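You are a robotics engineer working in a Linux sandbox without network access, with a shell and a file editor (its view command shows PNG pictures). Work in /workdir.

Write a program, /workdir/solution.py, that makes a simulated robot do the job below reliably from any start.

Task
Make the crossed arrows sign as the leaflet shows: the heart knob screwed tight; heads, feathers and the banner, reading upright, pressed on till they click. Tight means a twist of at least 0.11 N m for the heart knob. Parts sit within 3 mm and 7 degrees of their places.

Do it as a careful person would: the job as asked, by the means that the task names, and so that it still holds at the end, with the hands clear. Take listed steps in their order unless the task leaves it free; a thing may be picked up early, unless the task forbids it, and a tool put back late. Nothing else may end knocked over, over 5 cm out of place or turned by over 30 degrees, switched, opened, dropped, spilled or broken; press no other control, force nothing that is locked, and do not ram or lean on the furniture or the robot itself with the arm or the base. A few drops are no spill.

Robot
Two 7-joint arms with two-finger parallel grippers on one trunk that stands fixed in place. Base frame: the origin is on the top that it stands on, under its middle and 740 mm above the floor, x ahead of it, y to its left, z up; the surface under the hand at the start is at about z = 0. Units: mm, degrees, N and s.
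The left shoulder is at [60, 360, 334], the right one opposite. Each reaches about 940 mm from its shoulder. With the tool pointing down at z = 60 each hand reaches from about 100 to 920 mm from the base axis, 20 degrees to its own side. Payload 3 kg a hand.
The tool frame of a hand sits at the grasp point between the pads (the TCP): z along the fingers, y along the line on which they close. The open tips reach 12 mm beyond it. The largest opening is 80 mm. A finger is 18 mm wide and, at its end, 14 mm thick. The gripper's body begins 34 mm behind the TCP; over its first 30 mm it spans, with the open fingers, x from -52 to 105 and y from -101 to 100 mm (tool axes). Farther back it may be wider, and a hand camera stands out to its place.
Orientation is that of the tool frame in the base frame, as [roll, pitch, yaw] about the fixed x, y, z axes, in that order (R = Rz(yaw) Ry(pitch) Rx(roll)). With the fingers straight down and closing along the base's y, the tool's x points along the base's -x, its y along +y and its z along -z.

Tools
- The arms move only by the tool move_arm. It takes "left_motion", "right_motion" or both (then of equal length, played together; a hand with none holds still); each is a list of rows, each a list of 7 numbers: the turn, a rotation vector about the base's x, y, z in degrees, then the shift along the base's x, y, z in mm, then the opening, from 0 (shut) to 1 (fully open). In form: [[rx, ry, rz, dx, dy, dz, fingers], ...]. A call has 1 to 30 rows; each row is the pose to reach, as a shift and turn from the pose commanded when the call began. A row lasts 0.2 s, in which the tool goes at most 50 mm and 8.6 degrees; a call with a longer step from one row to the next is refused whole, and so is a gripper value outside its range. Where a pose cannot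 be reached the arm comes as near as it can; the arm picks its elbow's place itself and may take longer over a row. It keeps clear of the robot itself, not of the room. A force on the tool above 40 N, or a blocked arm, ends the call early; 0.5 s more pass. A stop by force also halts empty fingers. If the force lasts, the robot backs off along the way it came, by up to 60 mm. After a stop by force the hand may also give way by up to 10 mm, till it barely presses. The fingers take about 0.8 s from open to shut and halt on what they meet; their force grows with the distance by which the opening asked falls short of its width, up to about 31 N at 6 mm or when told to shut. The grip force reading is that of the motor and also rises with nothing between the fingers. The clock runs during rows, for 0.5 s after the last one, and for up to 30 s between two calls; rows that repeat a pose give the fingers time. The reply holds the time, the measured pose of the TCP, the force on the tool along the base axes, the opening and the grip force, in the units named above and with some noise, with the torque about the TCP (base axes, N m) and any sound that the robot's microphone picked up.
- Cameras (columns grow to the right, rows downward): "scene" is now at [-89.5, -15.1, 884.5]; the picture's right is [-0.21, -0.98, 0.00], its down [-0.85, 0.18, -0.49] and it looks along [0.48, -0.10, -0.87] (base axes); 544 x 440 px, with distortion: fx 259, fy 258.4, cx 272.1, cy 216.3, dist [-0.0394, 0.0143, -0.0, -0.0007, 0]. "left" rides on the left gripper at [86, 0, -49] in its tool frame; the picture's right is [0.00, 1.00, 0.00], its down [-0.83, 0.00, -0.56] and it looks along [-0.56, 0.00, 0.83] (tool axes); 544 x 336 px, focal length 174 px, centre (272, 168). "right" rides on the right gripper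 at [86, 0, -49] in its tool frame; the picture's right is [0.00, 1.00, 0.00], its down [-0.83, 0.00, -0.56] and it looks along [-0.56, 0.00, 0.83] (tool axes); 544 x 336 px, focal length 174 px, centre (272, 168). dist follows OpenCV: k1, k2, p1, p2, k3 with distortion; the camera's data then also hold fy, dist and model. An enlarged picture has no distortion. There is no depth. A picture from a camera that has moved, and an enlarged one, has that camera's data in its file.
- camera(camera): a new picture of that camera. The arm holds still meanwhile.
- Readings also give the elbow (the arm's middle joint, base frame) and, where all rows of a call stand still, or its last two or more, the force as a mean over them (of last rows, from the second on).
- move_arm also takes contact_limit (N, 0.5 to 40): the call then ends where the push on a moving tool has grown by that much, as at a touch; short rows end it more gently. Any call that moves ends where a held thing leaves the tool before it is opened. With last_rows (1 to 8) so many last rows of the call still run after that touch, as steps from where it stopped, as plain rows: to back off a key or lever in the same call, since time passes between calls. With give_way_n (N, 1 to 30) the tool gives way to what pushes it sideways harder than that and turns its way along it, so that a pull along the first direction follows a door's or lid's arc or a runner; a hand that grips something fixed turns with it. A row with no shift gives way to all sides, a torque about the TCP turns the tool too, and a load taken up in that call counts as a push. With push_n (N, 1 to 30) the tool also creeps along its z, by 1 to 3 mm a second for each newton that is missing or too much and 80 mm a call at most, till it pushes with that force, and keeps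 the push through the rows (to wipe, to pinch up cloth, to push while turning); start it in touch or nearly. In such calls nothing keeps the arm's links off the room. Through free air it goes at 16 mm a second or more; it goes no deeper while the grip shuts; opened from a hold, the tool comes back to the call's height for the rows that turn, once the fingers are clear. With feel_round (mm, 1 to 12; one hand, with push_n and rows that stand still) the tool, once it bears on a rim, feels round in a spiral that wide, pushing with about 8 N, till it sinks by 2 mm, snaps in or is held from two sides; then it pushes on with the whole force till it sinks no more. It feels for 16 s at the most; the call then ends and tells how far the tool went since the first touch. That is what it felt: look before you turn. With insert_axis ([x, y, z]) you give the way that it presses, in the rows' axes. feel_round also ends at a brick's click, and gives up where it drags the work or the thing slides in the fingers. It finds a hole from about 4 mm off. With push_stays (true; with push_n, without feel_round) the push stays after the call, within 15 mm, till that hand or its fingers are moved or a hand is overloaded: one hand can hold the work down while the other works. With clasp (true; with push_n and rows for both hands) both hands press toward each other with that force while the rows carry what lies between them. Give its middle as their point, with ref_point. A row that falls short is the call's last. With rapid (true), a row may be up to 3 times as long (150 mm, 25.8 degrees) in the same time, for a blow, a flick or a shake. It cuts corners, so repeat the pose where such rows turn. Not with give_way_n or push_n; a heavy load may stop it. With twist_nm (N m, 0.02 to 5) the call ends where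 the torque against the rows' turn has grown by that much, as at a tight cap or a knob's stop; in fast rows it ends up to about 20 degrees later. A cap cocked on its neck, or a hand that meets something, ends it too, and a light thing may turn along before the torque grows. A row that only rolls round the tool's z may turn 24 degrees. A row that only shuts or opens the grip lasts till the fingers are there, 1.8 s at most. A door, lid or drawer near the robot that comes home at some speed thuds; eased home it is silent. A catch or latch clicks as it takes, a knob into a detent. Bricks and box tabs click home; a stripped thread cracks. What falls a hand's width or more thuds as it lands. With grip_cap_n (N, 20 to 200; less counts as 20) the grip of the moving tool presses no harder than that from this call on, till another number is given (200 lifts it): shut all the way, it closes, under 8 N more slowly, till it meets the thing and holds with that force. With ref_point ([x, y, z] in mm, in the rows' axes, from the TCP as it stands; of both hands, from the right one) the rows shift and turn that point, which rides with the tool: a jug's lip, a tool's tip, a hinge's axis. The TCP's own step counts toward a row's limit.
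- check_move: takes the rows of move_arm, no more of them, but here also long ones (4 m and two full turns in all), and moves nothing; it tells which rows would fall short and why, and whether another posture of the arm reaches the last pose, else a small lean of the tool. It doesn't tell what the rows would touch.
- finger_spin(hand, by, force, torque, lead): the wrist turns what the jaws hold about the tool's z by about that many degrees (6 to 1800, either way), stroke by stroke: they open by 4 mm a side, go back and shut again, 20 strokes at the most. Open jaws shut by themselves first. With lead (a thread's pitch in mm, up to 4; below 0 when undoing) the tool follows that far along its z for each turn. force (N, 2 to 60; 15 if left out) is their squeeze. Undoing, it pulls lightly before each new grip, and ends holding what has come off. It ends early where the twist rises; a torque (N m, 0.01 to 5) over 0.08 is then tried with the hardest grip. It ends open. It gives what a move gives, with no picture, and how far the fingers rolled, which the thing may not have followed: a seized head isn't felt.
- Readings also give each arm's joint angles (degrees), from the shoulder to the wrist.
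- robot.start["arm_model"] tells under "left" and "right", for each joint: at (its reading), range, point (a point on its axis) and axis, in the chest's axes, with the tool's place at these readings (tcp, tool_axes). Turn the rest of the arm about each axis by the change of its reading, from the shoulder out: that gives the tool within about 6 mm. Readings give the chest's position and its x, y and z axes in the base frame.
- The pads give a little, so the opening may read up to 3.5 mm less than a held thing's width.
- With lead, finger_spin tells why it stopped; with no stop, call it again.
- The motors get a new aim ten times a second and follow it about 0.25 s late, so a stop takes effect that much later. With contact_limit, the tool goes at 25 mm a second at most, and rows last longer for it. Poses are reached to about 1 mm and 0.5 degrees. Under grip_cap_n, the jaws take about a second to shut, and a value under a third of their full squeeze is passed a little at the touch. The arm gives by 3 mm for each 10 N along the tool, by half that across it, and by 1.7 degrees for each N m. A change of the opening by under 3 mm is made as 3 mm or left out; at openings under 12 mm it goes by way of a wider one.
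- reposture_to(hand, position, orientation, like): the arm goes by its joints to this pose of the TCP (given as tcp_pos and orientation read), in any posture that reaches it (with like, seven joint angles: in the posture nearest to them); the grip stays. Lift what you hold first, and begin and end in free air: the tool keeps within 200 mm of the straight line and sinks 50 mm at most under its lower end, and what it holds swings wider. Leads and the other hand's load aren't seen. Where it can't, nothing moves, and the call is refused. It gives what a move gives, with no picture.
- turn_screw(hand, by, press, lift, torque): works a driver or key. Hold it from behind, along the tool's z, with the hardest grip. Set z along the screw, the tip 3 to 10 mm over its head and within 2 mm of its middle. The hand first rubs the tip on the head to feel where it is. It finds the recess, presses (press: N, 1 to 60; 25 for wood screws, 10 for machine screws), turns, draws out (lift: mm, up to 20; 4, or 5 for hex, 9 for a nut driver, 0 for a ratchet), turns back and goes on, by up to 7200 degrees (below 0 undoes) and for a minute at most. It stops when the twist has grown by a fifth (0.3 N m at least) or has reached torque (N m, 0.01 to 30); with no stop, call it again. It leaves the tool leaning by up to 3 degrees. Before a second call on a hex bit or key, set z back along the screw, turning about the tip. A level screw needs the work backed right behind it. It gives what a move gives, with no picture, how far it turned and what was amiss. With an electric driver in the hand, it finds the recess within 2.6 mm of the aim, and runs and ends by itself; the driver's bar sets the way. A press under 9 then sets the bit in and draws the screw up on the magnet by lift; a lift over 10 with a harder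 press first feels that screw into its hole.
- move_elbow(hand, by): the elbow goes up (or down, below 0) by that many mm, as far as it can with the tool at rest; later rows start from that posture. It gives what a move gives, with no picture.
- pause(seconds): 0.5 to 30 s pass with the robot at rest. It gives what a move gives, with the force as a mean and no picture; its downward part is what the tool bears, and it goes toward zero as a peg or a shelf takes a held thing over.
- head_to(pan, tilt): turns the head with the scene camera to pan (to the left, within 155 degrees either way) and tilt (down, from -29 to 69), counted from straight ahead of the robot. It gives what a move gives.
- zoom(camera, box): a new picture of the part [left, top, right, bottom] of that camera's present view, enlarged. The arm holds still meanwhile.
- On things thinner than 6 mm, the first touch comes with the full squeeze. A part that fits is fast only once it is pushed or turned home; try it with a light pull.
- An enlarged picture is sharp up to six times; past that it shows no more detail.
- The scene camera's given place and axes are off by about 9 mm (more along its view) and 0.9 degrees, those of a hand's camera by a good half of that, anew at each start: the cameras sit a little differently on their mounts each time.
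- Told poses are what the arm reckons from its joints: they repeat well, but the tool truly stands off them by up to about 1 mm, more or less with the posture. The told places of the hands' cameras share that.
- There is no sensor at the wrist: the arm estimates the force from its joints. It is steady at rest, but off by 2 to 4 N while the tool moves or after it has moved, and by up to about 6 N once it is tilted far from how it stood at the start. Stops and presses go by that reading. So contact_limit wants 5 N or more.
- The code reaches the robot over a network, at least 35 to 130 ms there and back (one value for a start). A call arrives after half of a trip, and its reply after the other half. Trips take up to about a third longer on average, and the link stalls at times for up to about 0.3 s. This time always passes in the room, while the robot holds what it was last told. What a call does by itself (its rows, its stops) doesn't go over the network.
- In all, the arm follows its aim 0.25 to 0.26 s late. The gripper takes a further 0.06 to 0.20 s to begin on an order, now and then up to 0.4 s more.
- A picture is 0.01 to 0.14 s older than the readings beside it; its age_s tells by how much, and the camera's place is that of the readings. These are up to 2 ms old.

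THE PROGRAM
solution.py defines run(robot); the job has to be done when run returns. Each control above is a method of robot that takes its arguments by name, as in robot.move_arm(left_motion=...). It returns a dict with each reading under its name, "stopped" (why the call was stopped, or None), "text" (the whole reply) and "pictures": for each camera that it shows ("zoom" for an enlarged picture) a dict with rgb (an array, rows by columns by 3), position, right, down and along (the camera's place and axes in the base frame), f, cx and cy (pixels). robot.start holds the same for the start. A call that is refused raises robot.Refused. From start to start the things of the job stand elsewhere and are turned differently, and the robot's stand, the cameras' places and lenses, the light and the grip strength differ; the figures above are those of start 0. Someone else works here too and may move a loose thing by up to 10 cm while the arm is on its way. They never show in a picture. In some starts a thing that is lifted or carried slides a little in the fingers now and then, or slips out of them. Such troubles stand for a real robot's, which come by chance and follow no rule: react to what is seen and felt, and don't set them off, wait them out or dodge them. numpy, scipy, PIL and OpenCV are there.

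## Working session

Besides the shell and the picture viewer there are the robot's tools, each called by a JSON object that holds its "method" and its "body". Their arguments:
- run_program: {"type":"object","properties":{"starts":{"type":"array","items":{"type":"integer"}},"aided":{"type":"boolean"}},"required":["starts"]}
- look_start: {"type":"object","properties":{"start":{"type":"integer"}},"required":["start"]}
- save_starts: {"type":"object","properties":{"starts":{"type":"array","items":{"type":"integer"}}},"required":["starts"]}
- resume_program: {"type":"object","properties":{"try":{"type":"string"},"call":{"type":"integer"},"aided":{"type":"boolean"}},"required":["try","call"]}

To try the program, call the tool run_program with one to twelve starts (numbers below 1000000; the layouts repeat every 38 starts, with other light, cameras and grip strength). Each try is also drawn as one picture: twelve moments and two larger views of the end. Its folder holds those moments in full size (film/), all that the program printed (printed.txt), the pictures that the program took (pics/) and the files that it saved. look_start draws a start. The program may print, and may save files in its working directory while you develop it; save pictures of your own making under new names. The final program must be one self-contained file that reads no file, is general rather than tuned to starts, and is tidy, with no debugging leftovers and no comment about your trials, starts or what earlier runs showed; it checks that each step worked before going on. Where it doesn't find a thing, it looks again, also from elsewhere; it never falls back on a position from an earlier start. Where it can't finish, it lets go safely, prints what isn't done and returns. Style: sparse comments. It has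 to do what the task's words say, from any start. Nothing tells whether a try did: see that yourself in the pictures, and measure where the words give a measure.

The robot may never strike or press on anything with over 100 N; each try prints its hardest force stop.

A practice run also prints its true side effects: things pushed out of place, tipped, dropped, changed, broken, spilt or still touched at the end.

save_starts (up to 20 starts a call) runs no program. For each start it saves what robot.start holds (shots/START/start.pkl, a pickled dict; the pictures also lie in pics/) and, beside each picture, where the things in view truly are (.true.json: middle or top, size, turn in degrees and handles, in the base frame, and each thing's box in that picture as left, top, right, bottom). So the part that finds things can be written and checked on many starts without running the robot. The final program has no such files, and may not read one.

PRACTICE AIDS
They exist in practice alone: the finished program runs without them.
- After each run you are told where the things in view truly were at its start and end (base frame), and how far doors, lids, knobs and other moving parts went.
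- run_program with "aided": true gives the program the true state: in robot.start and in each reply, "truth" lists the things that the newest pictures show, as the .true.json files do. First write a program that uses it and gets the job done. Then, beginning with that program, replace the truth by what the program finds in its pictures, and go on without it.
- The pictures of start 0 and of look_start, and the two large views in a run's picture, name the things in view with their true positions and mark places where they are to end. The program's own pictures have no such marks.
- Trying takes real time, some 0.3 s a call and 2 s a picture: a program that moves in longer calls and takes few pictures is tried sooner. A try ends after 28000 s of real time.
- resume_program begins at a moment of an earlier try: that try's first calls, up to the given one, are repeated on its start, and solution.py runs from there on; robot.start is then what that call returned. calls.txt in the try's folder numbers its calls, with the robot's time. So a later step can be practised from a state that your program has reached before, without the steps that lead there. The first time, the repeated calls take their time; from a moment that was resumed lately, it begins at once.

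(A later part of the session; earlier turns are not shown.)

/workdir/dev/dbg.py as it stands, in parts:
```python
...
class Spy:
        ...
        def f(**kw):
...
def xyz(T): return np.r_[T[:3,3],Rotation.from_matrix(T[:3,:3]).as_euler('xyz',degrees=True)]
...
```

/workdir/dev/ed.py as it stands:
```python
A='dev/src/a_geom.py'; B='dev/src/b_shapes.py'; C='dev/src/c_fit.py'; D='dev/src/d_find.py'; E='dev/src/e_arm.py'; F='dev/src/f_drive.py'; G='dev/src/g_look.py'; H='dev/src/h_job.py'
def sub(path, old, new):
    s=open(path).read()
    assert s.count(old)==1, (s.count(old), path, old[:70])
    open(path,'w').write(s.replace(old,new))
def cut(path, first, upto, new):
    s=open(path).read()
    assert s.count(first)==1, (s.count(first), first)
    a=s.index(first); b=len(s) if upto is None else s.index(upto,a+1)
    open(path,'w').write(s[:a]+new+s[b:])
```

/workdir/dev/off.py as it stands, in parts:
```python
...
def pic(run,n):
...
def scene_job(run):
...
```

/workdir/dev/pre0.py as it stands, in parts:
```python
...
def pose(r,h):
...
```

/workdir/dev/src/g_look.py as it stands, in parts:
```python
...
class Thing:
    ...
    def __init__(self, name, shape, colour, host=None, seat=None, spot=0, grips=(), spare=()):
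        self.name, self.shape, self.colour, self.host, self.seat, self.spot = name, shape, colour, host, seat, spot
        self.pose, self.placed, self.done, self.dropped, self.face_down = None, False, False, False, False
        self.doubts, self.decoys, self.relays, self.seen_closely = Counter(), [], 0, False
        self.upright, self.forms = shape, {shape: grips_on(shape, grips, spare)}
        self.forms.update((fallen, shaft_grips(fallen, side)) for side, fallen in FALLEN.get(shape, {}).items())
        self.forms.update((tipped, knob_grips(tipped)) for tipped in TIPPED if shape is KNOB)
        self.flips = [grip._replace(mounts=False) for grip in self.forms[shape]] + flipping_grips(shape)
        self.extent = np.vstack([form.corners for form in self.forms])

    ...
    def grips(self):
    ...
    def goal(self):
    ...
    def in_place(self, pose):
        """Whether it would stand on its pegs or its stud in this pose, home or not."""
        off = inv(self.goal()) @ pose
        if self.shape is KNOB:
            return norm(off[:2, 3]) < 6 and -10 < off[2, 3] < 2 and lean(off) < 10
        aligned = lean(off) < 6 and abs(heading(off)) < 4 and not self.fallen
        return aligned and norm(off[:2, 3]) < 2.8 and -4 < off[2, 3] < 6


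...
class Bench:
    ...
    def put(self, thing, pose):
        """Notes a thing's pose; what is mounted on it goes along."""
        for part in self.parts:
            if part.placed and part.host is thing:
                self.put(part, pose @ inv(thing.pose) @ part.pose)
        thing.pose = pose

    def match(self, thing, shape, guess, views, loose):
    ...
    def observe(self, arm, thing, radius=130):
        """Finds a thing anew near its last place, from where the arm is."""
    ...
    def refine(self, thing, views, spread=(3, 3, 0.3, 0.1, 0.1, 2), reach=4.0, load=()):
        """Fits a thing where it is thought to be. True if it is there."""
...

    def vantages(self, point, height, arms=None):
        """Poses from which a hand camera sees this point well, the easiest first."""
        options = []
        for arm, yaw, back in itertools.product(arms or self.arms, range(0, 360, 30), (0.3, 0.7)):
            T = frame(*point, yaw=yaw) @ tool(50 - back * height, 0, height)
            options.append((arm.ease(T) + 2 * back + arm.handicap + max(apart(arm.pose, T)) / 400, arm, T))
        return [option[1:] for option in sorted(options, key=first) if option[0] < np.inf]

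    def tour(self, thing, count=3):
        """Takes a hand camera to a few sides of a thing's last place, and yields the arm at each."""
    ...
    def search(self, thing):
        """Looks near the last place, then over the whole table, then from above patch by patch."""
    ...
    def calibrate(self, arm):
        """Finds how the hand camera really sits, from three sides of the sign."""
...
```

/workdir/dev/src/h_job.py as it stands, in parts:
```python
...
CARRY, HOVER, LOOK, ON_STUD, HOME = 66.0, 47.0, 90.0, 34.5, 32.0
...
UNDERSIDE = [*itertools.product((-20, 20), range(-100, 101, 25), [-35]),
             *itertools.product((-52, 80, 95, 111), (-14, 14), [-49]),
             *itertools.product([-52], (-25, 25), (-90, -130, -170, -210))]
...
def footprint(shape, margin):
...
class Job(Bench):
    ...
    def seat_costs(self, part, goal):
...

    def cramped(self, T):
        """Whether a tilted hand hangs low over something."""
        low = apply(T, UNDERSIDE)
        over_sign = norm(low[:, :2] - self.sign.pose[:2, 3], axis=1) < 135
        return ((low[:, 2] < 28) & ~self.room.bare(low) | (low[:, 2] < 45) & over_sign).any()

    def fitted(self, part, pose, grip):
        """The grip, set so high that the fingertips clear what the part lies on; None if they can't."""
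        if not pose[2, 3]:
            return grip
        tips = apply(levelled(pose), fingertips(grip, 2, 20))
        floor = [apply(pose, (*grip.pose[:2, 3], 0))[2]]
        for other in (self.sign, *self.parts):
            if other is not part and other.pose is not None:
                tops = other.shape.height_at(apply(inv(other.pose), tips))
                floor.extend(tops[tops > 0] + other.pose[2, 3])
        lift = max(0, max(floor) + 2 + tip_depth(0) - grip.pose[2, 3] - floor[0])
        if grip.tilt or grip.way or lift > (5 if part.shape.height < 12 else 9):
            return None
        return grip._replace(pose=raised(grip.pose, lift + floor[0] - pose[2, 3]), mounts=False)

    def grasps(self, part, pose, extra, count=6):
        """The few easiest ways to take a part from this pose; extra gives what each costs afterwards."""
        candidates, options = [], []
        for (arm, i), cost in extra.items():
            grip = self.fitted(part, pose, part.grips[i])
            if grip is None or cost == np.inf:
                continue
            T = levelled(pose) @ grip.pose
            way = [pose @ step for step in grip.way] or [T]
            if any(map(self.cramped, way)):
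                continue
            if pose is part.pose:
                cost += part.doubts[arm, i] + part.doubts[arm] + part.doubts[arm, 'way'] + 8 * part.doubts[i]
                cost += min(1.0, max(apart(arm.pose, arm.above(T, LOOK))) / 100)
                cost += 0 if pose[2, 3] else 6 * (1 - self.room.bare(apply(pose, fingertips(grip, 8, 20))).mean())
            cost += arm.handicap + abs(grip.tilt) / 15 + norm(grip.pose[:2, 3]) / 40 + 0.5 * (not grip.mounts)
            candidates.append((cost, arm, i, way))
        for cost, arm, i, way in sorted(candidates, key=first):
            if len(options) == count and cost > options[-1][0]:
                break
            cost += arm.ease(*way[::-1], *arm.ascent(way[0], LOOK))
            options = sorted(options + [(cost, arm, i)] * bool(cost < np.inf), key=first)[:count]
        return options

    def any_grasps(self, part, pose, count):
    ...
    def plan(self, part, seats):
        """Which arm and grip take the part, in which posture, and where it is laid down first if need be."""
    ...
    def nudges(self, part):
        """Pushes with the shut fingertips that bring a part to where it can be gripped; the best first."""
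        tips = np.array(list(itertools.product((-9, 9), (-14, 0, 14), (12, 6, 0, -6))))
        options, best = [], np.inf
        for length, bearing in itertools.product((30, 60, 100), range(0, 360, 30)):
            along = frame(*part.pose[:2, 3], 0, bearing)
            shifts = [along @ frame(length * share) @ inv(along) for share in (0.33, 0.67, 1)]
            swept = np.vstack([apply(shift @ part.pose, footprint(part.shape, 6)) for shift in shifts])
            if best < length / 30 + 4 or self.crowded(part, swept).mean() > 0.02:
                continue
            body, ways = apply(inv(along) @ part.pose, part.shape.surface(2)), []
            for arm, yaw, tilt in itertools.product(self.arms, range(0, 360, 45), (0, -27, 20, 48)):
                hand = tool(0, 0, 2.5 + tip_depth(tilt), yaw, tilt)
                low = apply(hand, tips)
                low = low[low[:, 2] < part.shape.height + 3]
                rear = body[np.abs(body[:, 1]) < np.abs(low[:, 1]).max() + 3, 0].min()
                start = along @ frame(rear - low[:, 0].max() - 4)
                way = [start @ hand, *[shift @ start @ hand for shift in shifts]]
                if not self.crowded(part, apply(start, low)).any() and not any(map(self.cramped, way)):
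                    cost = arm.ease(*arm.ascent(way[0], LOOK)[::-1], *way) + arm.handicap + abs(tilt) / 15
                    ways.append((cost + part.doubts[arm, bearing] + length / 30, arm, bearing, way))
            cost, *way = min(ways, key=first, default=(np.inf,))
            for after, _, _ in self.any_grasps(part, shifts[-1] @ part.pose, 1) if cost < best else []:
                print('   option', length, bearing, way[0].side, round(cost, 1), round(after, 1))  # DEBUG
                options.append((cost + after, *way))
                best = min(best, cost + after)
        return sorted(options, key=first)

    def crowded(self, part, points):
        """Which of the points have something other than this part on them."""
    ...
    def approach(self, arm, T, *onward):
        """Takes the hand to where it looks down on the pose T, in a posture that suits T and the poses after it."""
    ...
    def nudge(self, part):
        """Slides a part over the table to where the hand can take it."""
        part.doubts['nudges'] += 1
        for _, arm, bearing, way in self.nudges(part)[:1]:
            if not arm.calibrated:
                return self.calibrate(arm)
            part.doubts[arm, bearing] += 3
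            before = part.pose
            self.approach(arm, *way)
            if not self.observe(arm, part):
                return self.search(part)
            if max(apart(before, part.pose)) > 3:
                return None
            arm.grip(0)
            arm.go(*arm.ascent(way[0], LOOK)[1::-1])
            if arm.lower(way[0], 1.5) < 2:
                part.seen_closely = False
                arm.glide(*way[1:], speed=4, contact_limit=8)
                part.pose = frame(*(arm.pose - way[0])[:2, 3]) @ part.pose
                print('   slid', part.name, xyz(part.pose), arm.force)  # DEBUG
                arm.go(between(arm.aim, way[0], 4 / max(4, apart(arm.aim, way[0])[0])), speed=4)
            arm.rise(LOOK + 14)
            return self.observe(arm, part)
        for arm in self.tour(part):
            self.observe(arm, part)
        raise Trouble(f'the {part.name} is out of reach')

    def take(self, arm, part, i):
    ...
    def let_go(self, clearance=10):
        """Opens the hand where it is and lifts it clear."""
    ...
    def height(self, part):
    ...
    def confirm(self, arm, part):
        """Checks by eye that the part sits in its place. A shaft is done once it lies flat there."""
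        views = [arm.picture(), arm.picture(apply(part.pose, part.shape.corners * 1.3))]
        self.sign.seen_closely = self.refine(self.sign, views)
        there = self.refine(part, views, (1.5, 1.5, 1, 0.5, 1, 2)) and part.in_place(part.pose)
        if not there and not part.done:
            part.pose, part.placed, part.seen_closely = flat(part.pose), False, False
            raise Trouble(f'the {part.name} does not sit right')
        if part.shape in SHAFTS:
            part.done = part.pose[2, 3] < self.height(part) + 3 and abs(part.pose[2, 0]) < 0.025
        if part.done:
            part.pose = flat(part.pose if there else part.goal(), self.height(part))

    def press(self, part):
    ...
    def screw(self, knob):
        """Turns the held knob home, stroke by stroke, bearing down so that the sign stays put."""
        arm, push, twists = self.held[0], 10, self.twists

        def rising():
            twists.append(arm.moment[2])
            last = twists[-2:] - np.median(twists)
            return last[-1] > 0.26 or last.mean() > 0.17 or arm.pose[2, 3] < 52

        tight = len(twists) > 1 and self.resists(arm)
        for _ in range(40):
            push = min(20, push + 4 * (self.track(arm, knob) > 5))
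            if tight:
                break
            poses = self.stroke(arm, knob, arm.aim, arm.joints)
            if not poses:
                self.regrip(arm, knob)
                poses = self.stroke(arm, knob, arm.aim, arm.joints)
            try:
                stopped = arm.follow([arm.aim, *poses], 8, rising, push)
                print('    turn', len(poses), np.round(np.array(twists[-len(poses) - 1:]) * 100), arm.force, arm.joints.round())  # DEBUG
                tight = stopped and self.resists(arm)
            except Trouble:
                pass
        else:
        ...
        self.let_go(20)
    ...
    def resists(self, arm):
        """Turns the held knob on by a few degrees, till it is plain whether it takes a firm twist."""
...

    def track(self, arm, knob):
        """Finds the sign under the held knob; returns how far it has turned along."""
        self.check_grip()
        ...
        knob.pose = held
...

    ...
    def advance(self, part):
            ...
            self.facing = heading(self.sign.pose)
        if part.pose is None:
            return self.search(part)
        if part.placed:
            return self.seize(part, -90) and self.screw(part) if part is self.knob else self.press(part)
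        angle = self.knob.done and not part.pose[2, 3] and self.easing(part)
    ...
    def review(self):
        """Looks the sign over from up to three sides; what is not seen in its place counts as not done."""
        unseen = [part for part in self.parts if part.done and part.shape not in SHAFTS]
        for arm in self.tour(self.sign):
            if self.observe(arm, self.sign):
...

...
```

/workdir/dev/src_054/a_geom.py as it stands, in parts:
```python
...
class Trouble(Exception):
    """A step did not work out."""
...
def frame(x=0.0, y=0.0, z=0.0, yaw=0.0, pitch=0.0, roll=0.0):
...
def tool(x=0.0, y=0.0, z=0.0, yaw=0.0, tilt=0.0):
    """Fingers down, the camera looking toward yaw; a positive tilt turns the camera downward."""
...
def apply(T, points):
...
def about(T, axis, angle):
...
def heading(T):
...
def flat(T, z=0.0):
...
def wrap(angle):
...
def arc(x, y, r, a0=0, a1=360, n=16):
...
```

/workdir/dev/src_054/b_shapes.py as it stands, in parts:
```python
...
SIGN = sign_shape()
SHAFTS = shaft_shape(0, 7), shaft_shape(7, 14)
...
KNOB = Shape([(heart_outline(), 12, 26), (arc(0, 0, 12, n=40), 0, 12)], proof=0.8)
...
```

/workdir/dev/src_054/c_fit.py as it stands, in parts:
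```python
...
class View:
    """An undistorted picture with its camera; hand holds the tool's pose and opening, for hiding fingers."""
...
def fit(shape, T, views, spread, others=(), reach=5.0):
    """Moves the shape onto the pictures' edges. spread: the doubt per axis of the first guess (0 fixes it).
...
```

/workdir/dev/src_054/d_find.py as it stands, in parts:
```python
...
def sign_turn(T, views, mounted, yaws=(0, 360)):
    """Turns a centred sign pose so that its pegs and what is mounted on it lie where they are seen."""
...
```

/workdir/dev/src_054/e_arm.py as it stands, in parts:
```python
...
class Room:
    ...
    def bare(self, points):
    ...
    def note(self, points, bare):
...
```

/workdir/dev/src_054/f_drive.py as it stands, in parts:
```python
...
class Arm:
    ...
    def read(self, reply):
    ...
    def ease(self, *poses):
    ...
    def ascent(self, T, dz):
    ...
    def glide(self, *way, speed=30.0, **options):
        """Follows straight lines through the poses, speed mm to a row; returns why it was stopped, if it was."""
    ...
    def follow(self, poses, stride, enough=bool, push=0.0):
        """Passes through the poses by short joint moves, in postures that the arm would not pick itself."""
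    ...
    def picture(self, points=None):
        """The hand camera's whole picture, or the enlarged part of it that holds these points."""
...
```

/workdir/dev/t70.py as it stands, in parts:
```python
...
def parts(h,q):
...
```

View /workdir/dev/m.png

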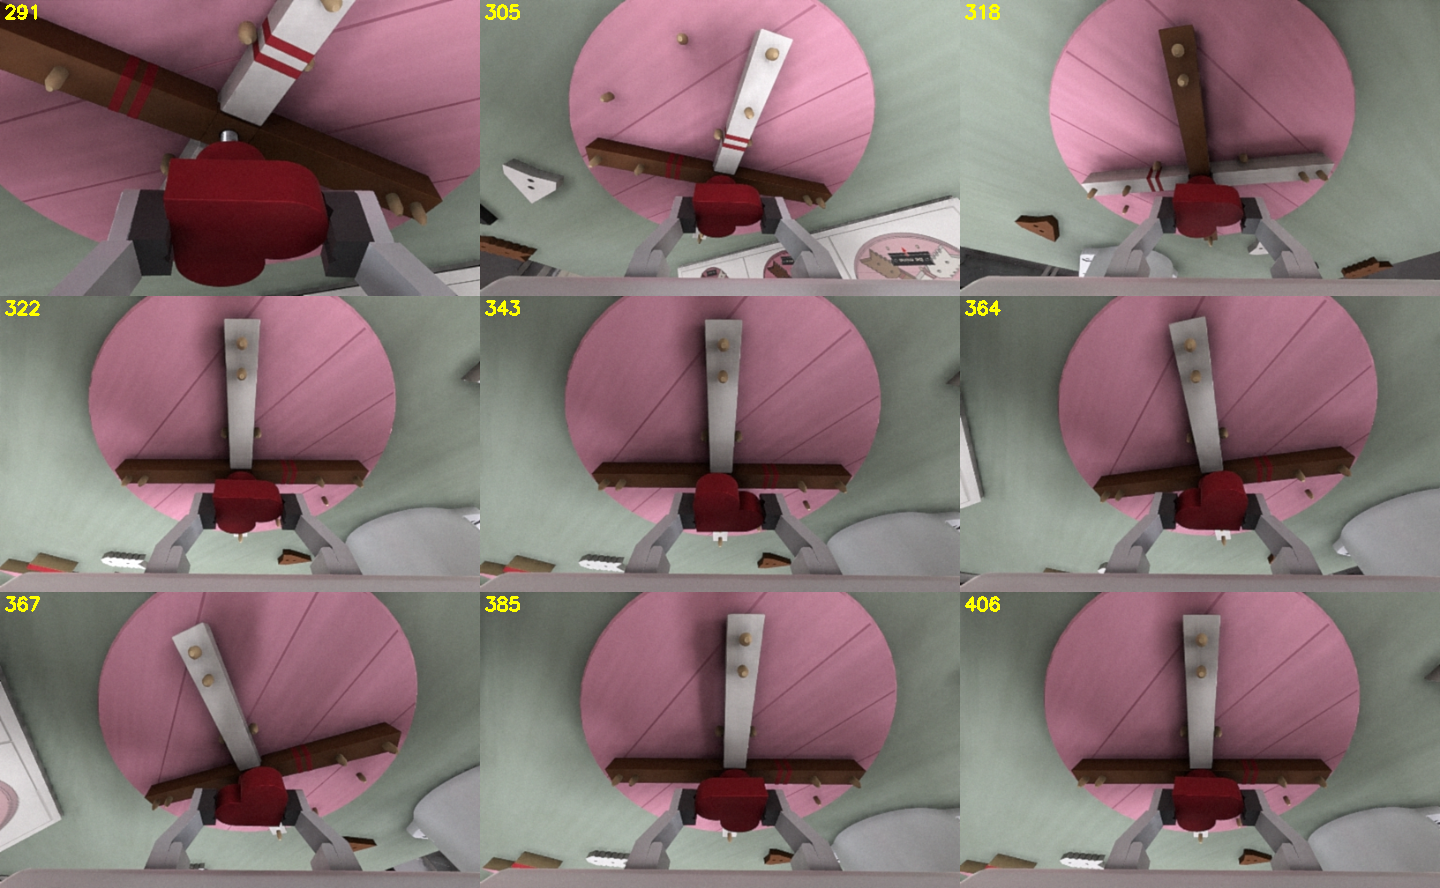

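```bash
cd /workdir; ls runs/054_start1104/pics/*.png | awk -F/ '{print $NF}' | awk -F_ '$1>=460 && $1<=520' | tr '\n' ' '; cat > dev/t103.py <<'P'
exec(open('/workdir/dev/off.py').read())
run='054_start1104'; job=scene_job(run)
ns=sorted(int(f.split('/')[-1][:3]) for f in glob.glob('/workdir/runs/%s/pics/*_right.json'%run))
for n in [n for n in ns if 300<n<520]:
    p=pic(run,n); v=View(p); H=v.told@inv(np.array([[0,-.83,-.56,86],[1,0,0,0],[0,-.56,.83,-49],[0,0,0,1]])); v.hand=(H,43)
    sh=[(q.shape,q.colour,q.seat) for q in job.parts[:2]]
    T=sign_turn(frame(*H[:2,3],0,0),[v],sh); T,s=fit(SIGN,T,[v],(8,8,4,1,1,3),[(a,T@c) for a,b,c in sh],6)
    print(n,'hand',xyz(H)[[0,1,2,5]],'sign',xyz(T)[[0,1,5]],round(s,2))
P
python3 dev/t103.py
```

```text
468_right.png 477_zoom.png 485_right.png 493_right.png 494_zoom.png 498_right.png 499_zoom.png 503_zoom.png 512_right.png 513_right.png 514_zoom.png 517_right.png 518_zoom.png 305 hand [ 344.5 -305.3   64.8  147.7] sign [ 350.5 -308.    87.8] 0.65
318 hand [ 345.1 -313.8   64.2   36. ] sign [ 340.7 -318.8  -92. ] 0.68
322 hand [ 338.5 -313.1   64.   -47.1] sign [ 334.4 -308.7  -92.4] 0.59
343 hand [ 339.4 -314.1   60.   -46.8] sign [ 334.1 -312.3  -91.3] 0.29
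364 hand [ 347.2 -307.4   59.9  -56.8] sign [ 346.8 -305.9 -109.2] 0.3
367 hand [ 347.6 -308.2   60.1  -67.3] sign [ 343.8 -307.5   83.4] 0.37
385 hand [ 347.1 -307.    60.3  -47.1] sign [ 343.6 -304.7 -108.4] 0.29
406 hand [ 340.  -314.3   60.   -47.3] sign [ 335.1 -309.6  -92. ] 0.63
427 hand [ 340.4 -314.8   60.4  -47.2] sign [ 335.2 -313.5  -91.9] 0.25
447 hand [ 348.6 -308.7   60.2  -57.2] sign [ 348.8 -306.1 -108.4] 0.3
451 hand [ 349.3 -309.6   60.3  -67.3] sign [ 345.2 -307.5   84.3] 0.32
468 hand [ 348.4 -308.5   60.6  -47.1] sign [ 344.6 -305.9 -108.6] 0.28
485 hand [ 348.6 -308.8   59.9  131.4] sign [ 353.9 -312.1   88.2] 0.18
493 hand [ 348.6 -308.9  149.1  130.1] sign [ 355.2 -311.9  -92.3] 0.73
498 hand [ 251.1 -481.   104.7  -66.4] sign [ 251.7 -480.  -117.4] 0.23
512 hand [ 395.7 -368.    80.3  -47.6] sign [ 400.2 -371.4  117.1] 0.27
513 hand [ 395.8 -368.    80.3  -47.6] sign [ 393.2 -364.3  120.9] 0.18
517 hand [ 396.  -368.1   62.3  -47.1] sign [ 392.4 -371.9  117. ] 0.18
```

```bash
cd /workdir; python3 - <<'P'
import glob,re
rows=[];false=[]
for d in sorted(glob.glob('runs/04[2-9]*')+glob.glob('runs/05[013]*')):
    try: T=[re.sub(r' +',' ',l.strip()) for l in open(d+'/trace.txt')]
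    except: continue
    if any('crack' in l for l in T): print('CRACK',d)
    for i,l in enumerate(T):
        if l.startswith('twist'):
            tw=[float(x) for x in re.findall(r'-?\d+',l.split(']')[0])]
            nx=next((m for m in T[i+1:i+4] if m.startswith('track')),None)
            if not nx: continue
            al=float(nx.split()[-1]); firm=sum(tw[-3:])/3>27
            fz=float(l.split('[')[2].split(']')[0].split()[2])
            (rows if firm else false).append((al,d[5:].replace('_start',':'),int(sum(tw[-3:])/3),len(tw),fz))
rows.sort(); print(len(rows)); print(' '.join('%.1f/%d/%d'%(r[0],r[2],r[3]) for r in rows)); print([r for r in rows if r[0]<1])
print('not firm',len(false),sorted((r[0],r[2]) for r in false))
al=[]
for d in sorted(glob.glob('runs/05[013]*')):
    try: T=[l.strip() for l in open(d+'/trace.txt') if l.strip().startswith(('track','twist'))]
    except: continue
    al+=[float(l.split()[-1]) for k,l in enumerate(T) if l.startswith('track') and k and not T[k-1].startswith('twist')]
al.sort(); print(len(al),al[:5],al[-12:])
P
cat > dev/t104.py <<'P'
exec(open('/workdir/dev/off.py').read())
run='054_start1104'; w=View(pic(run,322))
for n in (331,352,375,394,415,436,459,477,494):
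    v=View(pic(run,n),w.table); c=v.eye+v.pose[:3,2]*(47-v.eye[2])/v.pose[2,2]
    T,s=max((fit(KNOB,frame(c[0],c[1],33,a),[v],(8,8,4,1,1,20),(),8) for a in range(0,360,30)),key=second); print(n,round(wrap(heading(T)+92)),round(T[2,3],1),round(s,2))
P
python3 dev/t104.py
```

```text
48
-0.3/61/3 -0.0/51/3 0.0/35/3 -0.0/66/3 0.0/30/3 -0.0/53/3 0.1/47/3 0.1/58/3 0.1/43/3 0.1/46/3 0.1/38/3 0.2/31/3 0.2/53/3 0.2/53/3 0.2/49/3 0.2/46/3 0.2/47/3 0.3/48/3 0.3/42/3 0.3/30/3 0.4/50/3 0.4/56/3 0.4/39/3 0.4/47/3 0.6/50/3 0.7/41/3 0.7/47/3 0.8/52/3 0.8/60/3 0.9/52/3 0.9/55/3 1.0/43/3 1.0/58/3 1.1/49/3 1.3/40/3 1.4/37/3 1.5/40/3 1.9/36/3 1.9/48/3 1.9/53/3 2.4/54/3 2.7/45/3 3.8/48/3 3.9/43/3 4.6/46/3 5.5/29/5 5.6/49/3 23.2/62/3
[(-0.3, '051:1098', 61, 3, 12.2), (-0.0, '051:1066', 51, 3, 12.4), (0.0, '051:1075', 35, 3, 21.0), (-0.0, '051:1100', 66, 3, 13.8), (0.0, '053:1102', 30, 3, 10.5), (-0.0, '053:1110', 53, 3, 15.9), (0.1, '046:11', 47, 3, 18.4), (0.1, '050:1072', 58, 3, 16.7), (0.1, '053:1105', 43, 3, 16.9), (0.1, '053:1107', 46, 3, 9.8), (0.1, '053:1113', 38, 3, 15.5), (0.2, '048:1043', 31, 3, 11.1), (0.2, '049:6', 53, 3, 11.6), (0.2, '050:1090', 53, 3, 13.3), (0.2, '051:1071', 49, 3, 21.0), (0.2, '051:1073', 46, 3, 7.9), (0.2, '053:1137', 47, 3, 17.6), (0.3, '050:1088', 48, 3, 18.5), (0.3, '053:1130', 42, 3, 13.3), (0.3, '053:1133', 30, 3, 14.1), (0.4, '042:82', 50, 3, 13.6), (0.4, '050:1094', 56, 3, 15.2), (0.4, '051:1086', 39, 3, 9.4), (0.4, '051:1092', 47, 3, 17.2), (0.6, '053:1124', 50, 3, 9.9), (0.7, '050:1089', 41, 3, 8.5), (0.7, '051:1067', 47, 3, 11.1), (0.8, '050:1069', 52, 3, 10.1), (0.8, '050:1097', 60, 3, 10.5), (0.9, '046:29', 52, 3, 10.5), (0.9, '053:1120', 55, 3, 12.5)]
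not firm 8 [(-0.1, 5), (-0.0, 0), (0.0, 2), (0.0, 4), (-0.0, 4), (-0.0, 8), (0.0, 12), (0.1, 9)]
303 [-0.7, -0.5, -0.2, -0.2, -0.2] [0.2, 0.2, 0.3, 0.3, 0.3, 0.3, 0.4, 0.4, 0.4, 0.8, 0.9, 1.0]
331 -10 31.7 0.77
352 -87 30.1 0.82
375 64 34.1 0.79
394 131 33.5 0.71
415 10 31.3 0.85
436 -87 30.5 0.83
459 86 28.3 0.74
477 6 31.8 0.73
494 134 34.5 0.59
```

```bash
cd /workdir; python3 - <<'P'
exec(open('dev/ed.py').read())
# 1. review
sub(G,"self.doubts, self.decoys, self.relays, self.seen_closely = Counter(), [], 0, False",
      "self.doubts, self.decoys, self.relays, self.seen_closely, self.slack = Counter(), [], 0, False, 2.8")
sub(G,"return aligned and norm(off[:2, 3]) < 2.8 and -4 < off[2, 3] < 6","return aligned and norm(off[:2, 3]) < self.slack and -4 < off[2, 3] < 6")
sub(H,"""        if part.done:
            part.pose = flat(part.pose if there else part.goal(), self.height(part))
""","""        if part.done:
            part.pose, part.slack = flat(part.pose if there else part.goal(), self.height(part)), 8
""")
sub(H,"""        unseen = [part for part in self.parts if part.done and part.shape not in SHAFTS]
""","""        for part in self.parts:
            if part.done and part is not self.knob:
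                part.pose = part.goal()
        unseen = [part for part in self.parts if part.done and part.shape not in SHAFTS]
""")
# 2. headroom, vantages
cut(H,"    def cramped(self, T):","    def fitted(",'''    def cramped(self, T, part=None):
        """Whether a tilted hand hangs low over something. It may hang lower for a part that was out of reach."""
        low, least = apply(T, UNDERSIDE), 15 if part and part.doubts['reach'] else 28
        over_sign = norm(low[:, :2] - self.sign.pose[:2, 3], axis=1) < 135
        return ((low[:, 2] < least) & ~self.room.bare(low) | (low[:, 2] < 45) & over_sign).any()

''')
sub(H,"""            if any(map(self.cramped, way)):
                continue
            if pose is part.pose:""","""            if any(self.cramped(step, part) for step in way):
                continue
            if pose is part.pose:""")
sub(H,"if not self.crowded(part, apply(start, low)).any() and not any(map(self.cramped, way)):",
      "if not self.crowded(part, apply(start, low)).any() and not any(self.cramped(T, part) for T in way):")
sub(H,"""        for arm in self.tour(part):
            self.observe(arm, part)
        raise Trouble(f'the {part.name} is out of reach')
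""","""        part.doubts['reach'] += 1
        for arm in self.tour(part):
            self.observe(arm, part)
        raise Trouble(f'the {part.name} is out of reach')

    def awkwardness(self, pose):
        \"\"\"How hard it is to turn the knob of the sign in this pose.\"\"\"
        hands = [tool(*pose[:2, 3], 60, yaw) for yaw in range(0, 360, 45)]
        return min(np.mean([min(arm.ease(T), 12) for T in hands]) for arm in self.arms)

    def pull_sign(self):
        \"\"\"Drags the sign by a mounted shaft to where it is easier to work on.\"\"\"
        sign, area = self.sign, apply(self.sign.pose, footprint(SIGN, 5))
        sign.doubts['pulls'] += 1
        shifts = [frame(x, y) for length in (45, 80) for x, y in arc(0, 0, length, n=8)]
        shift = min(shifts, key=lambda S: self.awkwardness(S @ sign.pose) + norm(S[:2, 3]) / 100
                    + 60 * self.crowded(sign, apply(S, area)).mean())
        ways = [(cost + arm.ease(shift @ shaft.pose @ shaft.grips[i].pose), arm, shaft, i)
                for shaft in self.parts[:2] if shaft.done for cost, arm, i in self.any_grasps(shaft, shaft.pose, 4)]
        cost, arm, shaft, i = min(ways, key=first, default=(np.inf, None, None, None))
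        if cost == np.inf:
            raise Trouble('the sign cannot be pulled')
        if not arm.calibrated:
            return self.calibrate(arm)
        T = shaft.pose @ shaft.grips[i].pose
        self.approach(arm, T, shift @ T)
        sign.seen_closely = False
        if self.refine(sign, [arm.picture()]):
            self.take(arm, shaft, i)
            before = arm.pose
            try:
                arm.glide(shift @ arm.aim, speed=4, contact_limit=15)
            finally:
                self.put(sign, flat(arm.pose @ inv(before) @ sign.pose))
            print('   pulled', shaft.name, i, xyz(shift), xyz(sign.pose), arm.force)  # DEBUG
            self.let_go()
""")
sub(G,"itertools.product(arms or self.arms, range(0, 360, 30), (0.3, 0.7))","itertools.product(self.arms, range(0, 360, 30), (0.3, 0.7, 1.1))")
sub(G,"def vantages(self, point, height, arms=None):","def vantages(self, point, height):")
sub(H,"""        if part.pose is None:
            return self.search(part)
        if part.placed:
""","""        if self.parts[0].done and self.sign.doubts['pulls'] < 3 and self.awkwardness(self.sign.pose) > 4:
            return self.pull_sign()
        if part.pose is None:
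            return self.search(part)
        if part.placed:
""")
# 4. proof of tightness
sub(H,"""        tight = len(twists) > 1 and self.resists(arm)
        for _ in range(40):
            push = min(20, push + 4 * (self.track(arm, knob) > 5))
            if tight:
                break
""","""        tight = len(twists) > 1 and self.resists(arm) and self.drags(arm, knob)
        for _ in range(40):
            if tight:
                break
            push = min(20, push + 4 * (self.track(arm, knob) > 5))
""")
sub(H,"tight = stopped and self.resists(arm)\n","tight = stopped and self.resists(arm) and self.drags(arm, knob)\n")
sub(H,"""    def track(self, arm, knob):
""","""    def drags(self, arm, knob):
        \"\"\"Whether the sign turns along with the held knob once the hand no longer bears down.\"\"\"
        self.track(arm, knob)
        arm.follow([about(arm.aim, knob.pose[:2, 3], -angle) for angle in (0, 3.5, 7)], 8, push=2)
        return self.track(arm, knob) > 3

    def track(self, arm, knob):
""")
P
grep -n "vantages(" dev/src/*.py; cat >> dev/t101.py <<'P'
k.doubts['reach']=1; t=time.time(); print([(round(c,1),a.side,i) for c,a,i in job.any_grasps(k,k.pose,4)]); w=job.plan(k,job.seat_costs(k,k.goal())); print(w and (w[0].side,w[1],w[2],xyz(w[3])),time.time()-t)
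print([(a.side,xyz(T)) for a,T in job.vantages(k.pose[:2,3],190)[:3]])
P
python3 dev/t101.py | tail -4
cat > dev/t105.py <<'P'
exec(open('/workdir/dev/off.py').read())
job=scene_job('054_start1118'); job.room.note(apply(frame(349,-422),footprint(SIGN,40)),True)
for a in job.arms: a.handicap=0; a.calibrated=True
class Stop(Exception): pass
def ap(arm,T,U): print(arm.side,xyz(T),xyz(U)[:2]-xyz(T)[:2],'%.1f'%arm.ease(*arm.ascent(T,LOOK)[::-1],T,U),end=' '); raise Stop
job.approach=ap
for xy,yaw,n in (((252,-430),10,2),((252,-430),-20,2),((255,-360),-90,1),((255,-360),45,1),((255,-360),0,2),((200,-500),0,2)):
    job.sign.pose=frame(*xy,0,yaw)
    for k,p in enumerate(job.parts[:2]): p.placed=p.done=k<n; p.pose=p.goal() if k<n else None
    t=time.time(); print(xy,yaw,n,'aw %.1f'%job.awkwardness(job.sign.pose),'%.2fs'%(time.time()-t),end=' ')
    try: job.pull_sign()
    except Stop: pass
    except Trouble as e: print(e,end=' ')
    print('%.1fs'%(time.time()-t))
P
python3 dev/t105.py; dev/final.sh
```

```text
dev/src/g_look.py:271:    def vantages(self, point, height):
dev/src/g_look.py:282:        for arm, T in self.vantages(thing.pose[:2, 3], 190):
dev/src/g_look.py:303:            for arm, T in self.vantages((x, y), 290)[:int(over_table)]:
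dev/src/h_job.py:700:            vantages = [] if self.sign.pose is None else self.vantages(self.sign.pose[:2, 3], 190)
0 4.594418525695801
[(np.float64(9.1), 'right', 101)]
('right', 101, array([-23.7,  -0.4,  -7.9, 158.7,   0.2,  66.8,   0.2]), array([ 160., -200.,    0.,    0.,    0.,  -32.])) 9.671241521835327
[('right', array([ 303.7, -510.5,  190. ,  180. ,    0. ,  -30. ])), ('right', array([ 245.5, -568.7,  190. ,  180. ,    0. ,  -60. ])), ('right', array([ 325., -431.,  190.,  180.,    0.,   -0.]))]
(252, -430) 10 2 aw 6.3 0.07s right [ 268.3 -441.6   32.   180.     0.   -35. ] [31.8 31.8] 2.5 3.1s
(252, -430) -20 2 aw 6.3 0.08s right [ 301.8 -406.7   32.   180.     0.    25. ] [31.8 31.8] 2.0 3.2s
(255, -360) -90 1 aw 8.2 0.14s right [ 294.  -398.8   32.   180.     0.   -45. ] [31.8 31.8] 2.1 2.7s
(255, -360) 45 1 aw 8.2 0.13s right [ 255.  -275.6   45.5  180.     0.     0. ] [31.8 31.8] 3.3 2.7s
(255, -360) 0 2 aw 8.2 0.12s left [ 315.  -299.8   32.   180.     0.    45. ] [31.8 31.8] 0.4 3.4s
(200, -500) 0 2 aw 7.8 0.07s right [ 238.8 -539.    32.   180.     0.   -45. ] [31.8 31.8] 2.0 2.3s
undefined set()
unused set()
unread attrs set()
2265 lines; 0 over 120; 0 over 130; False 8 prints
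```

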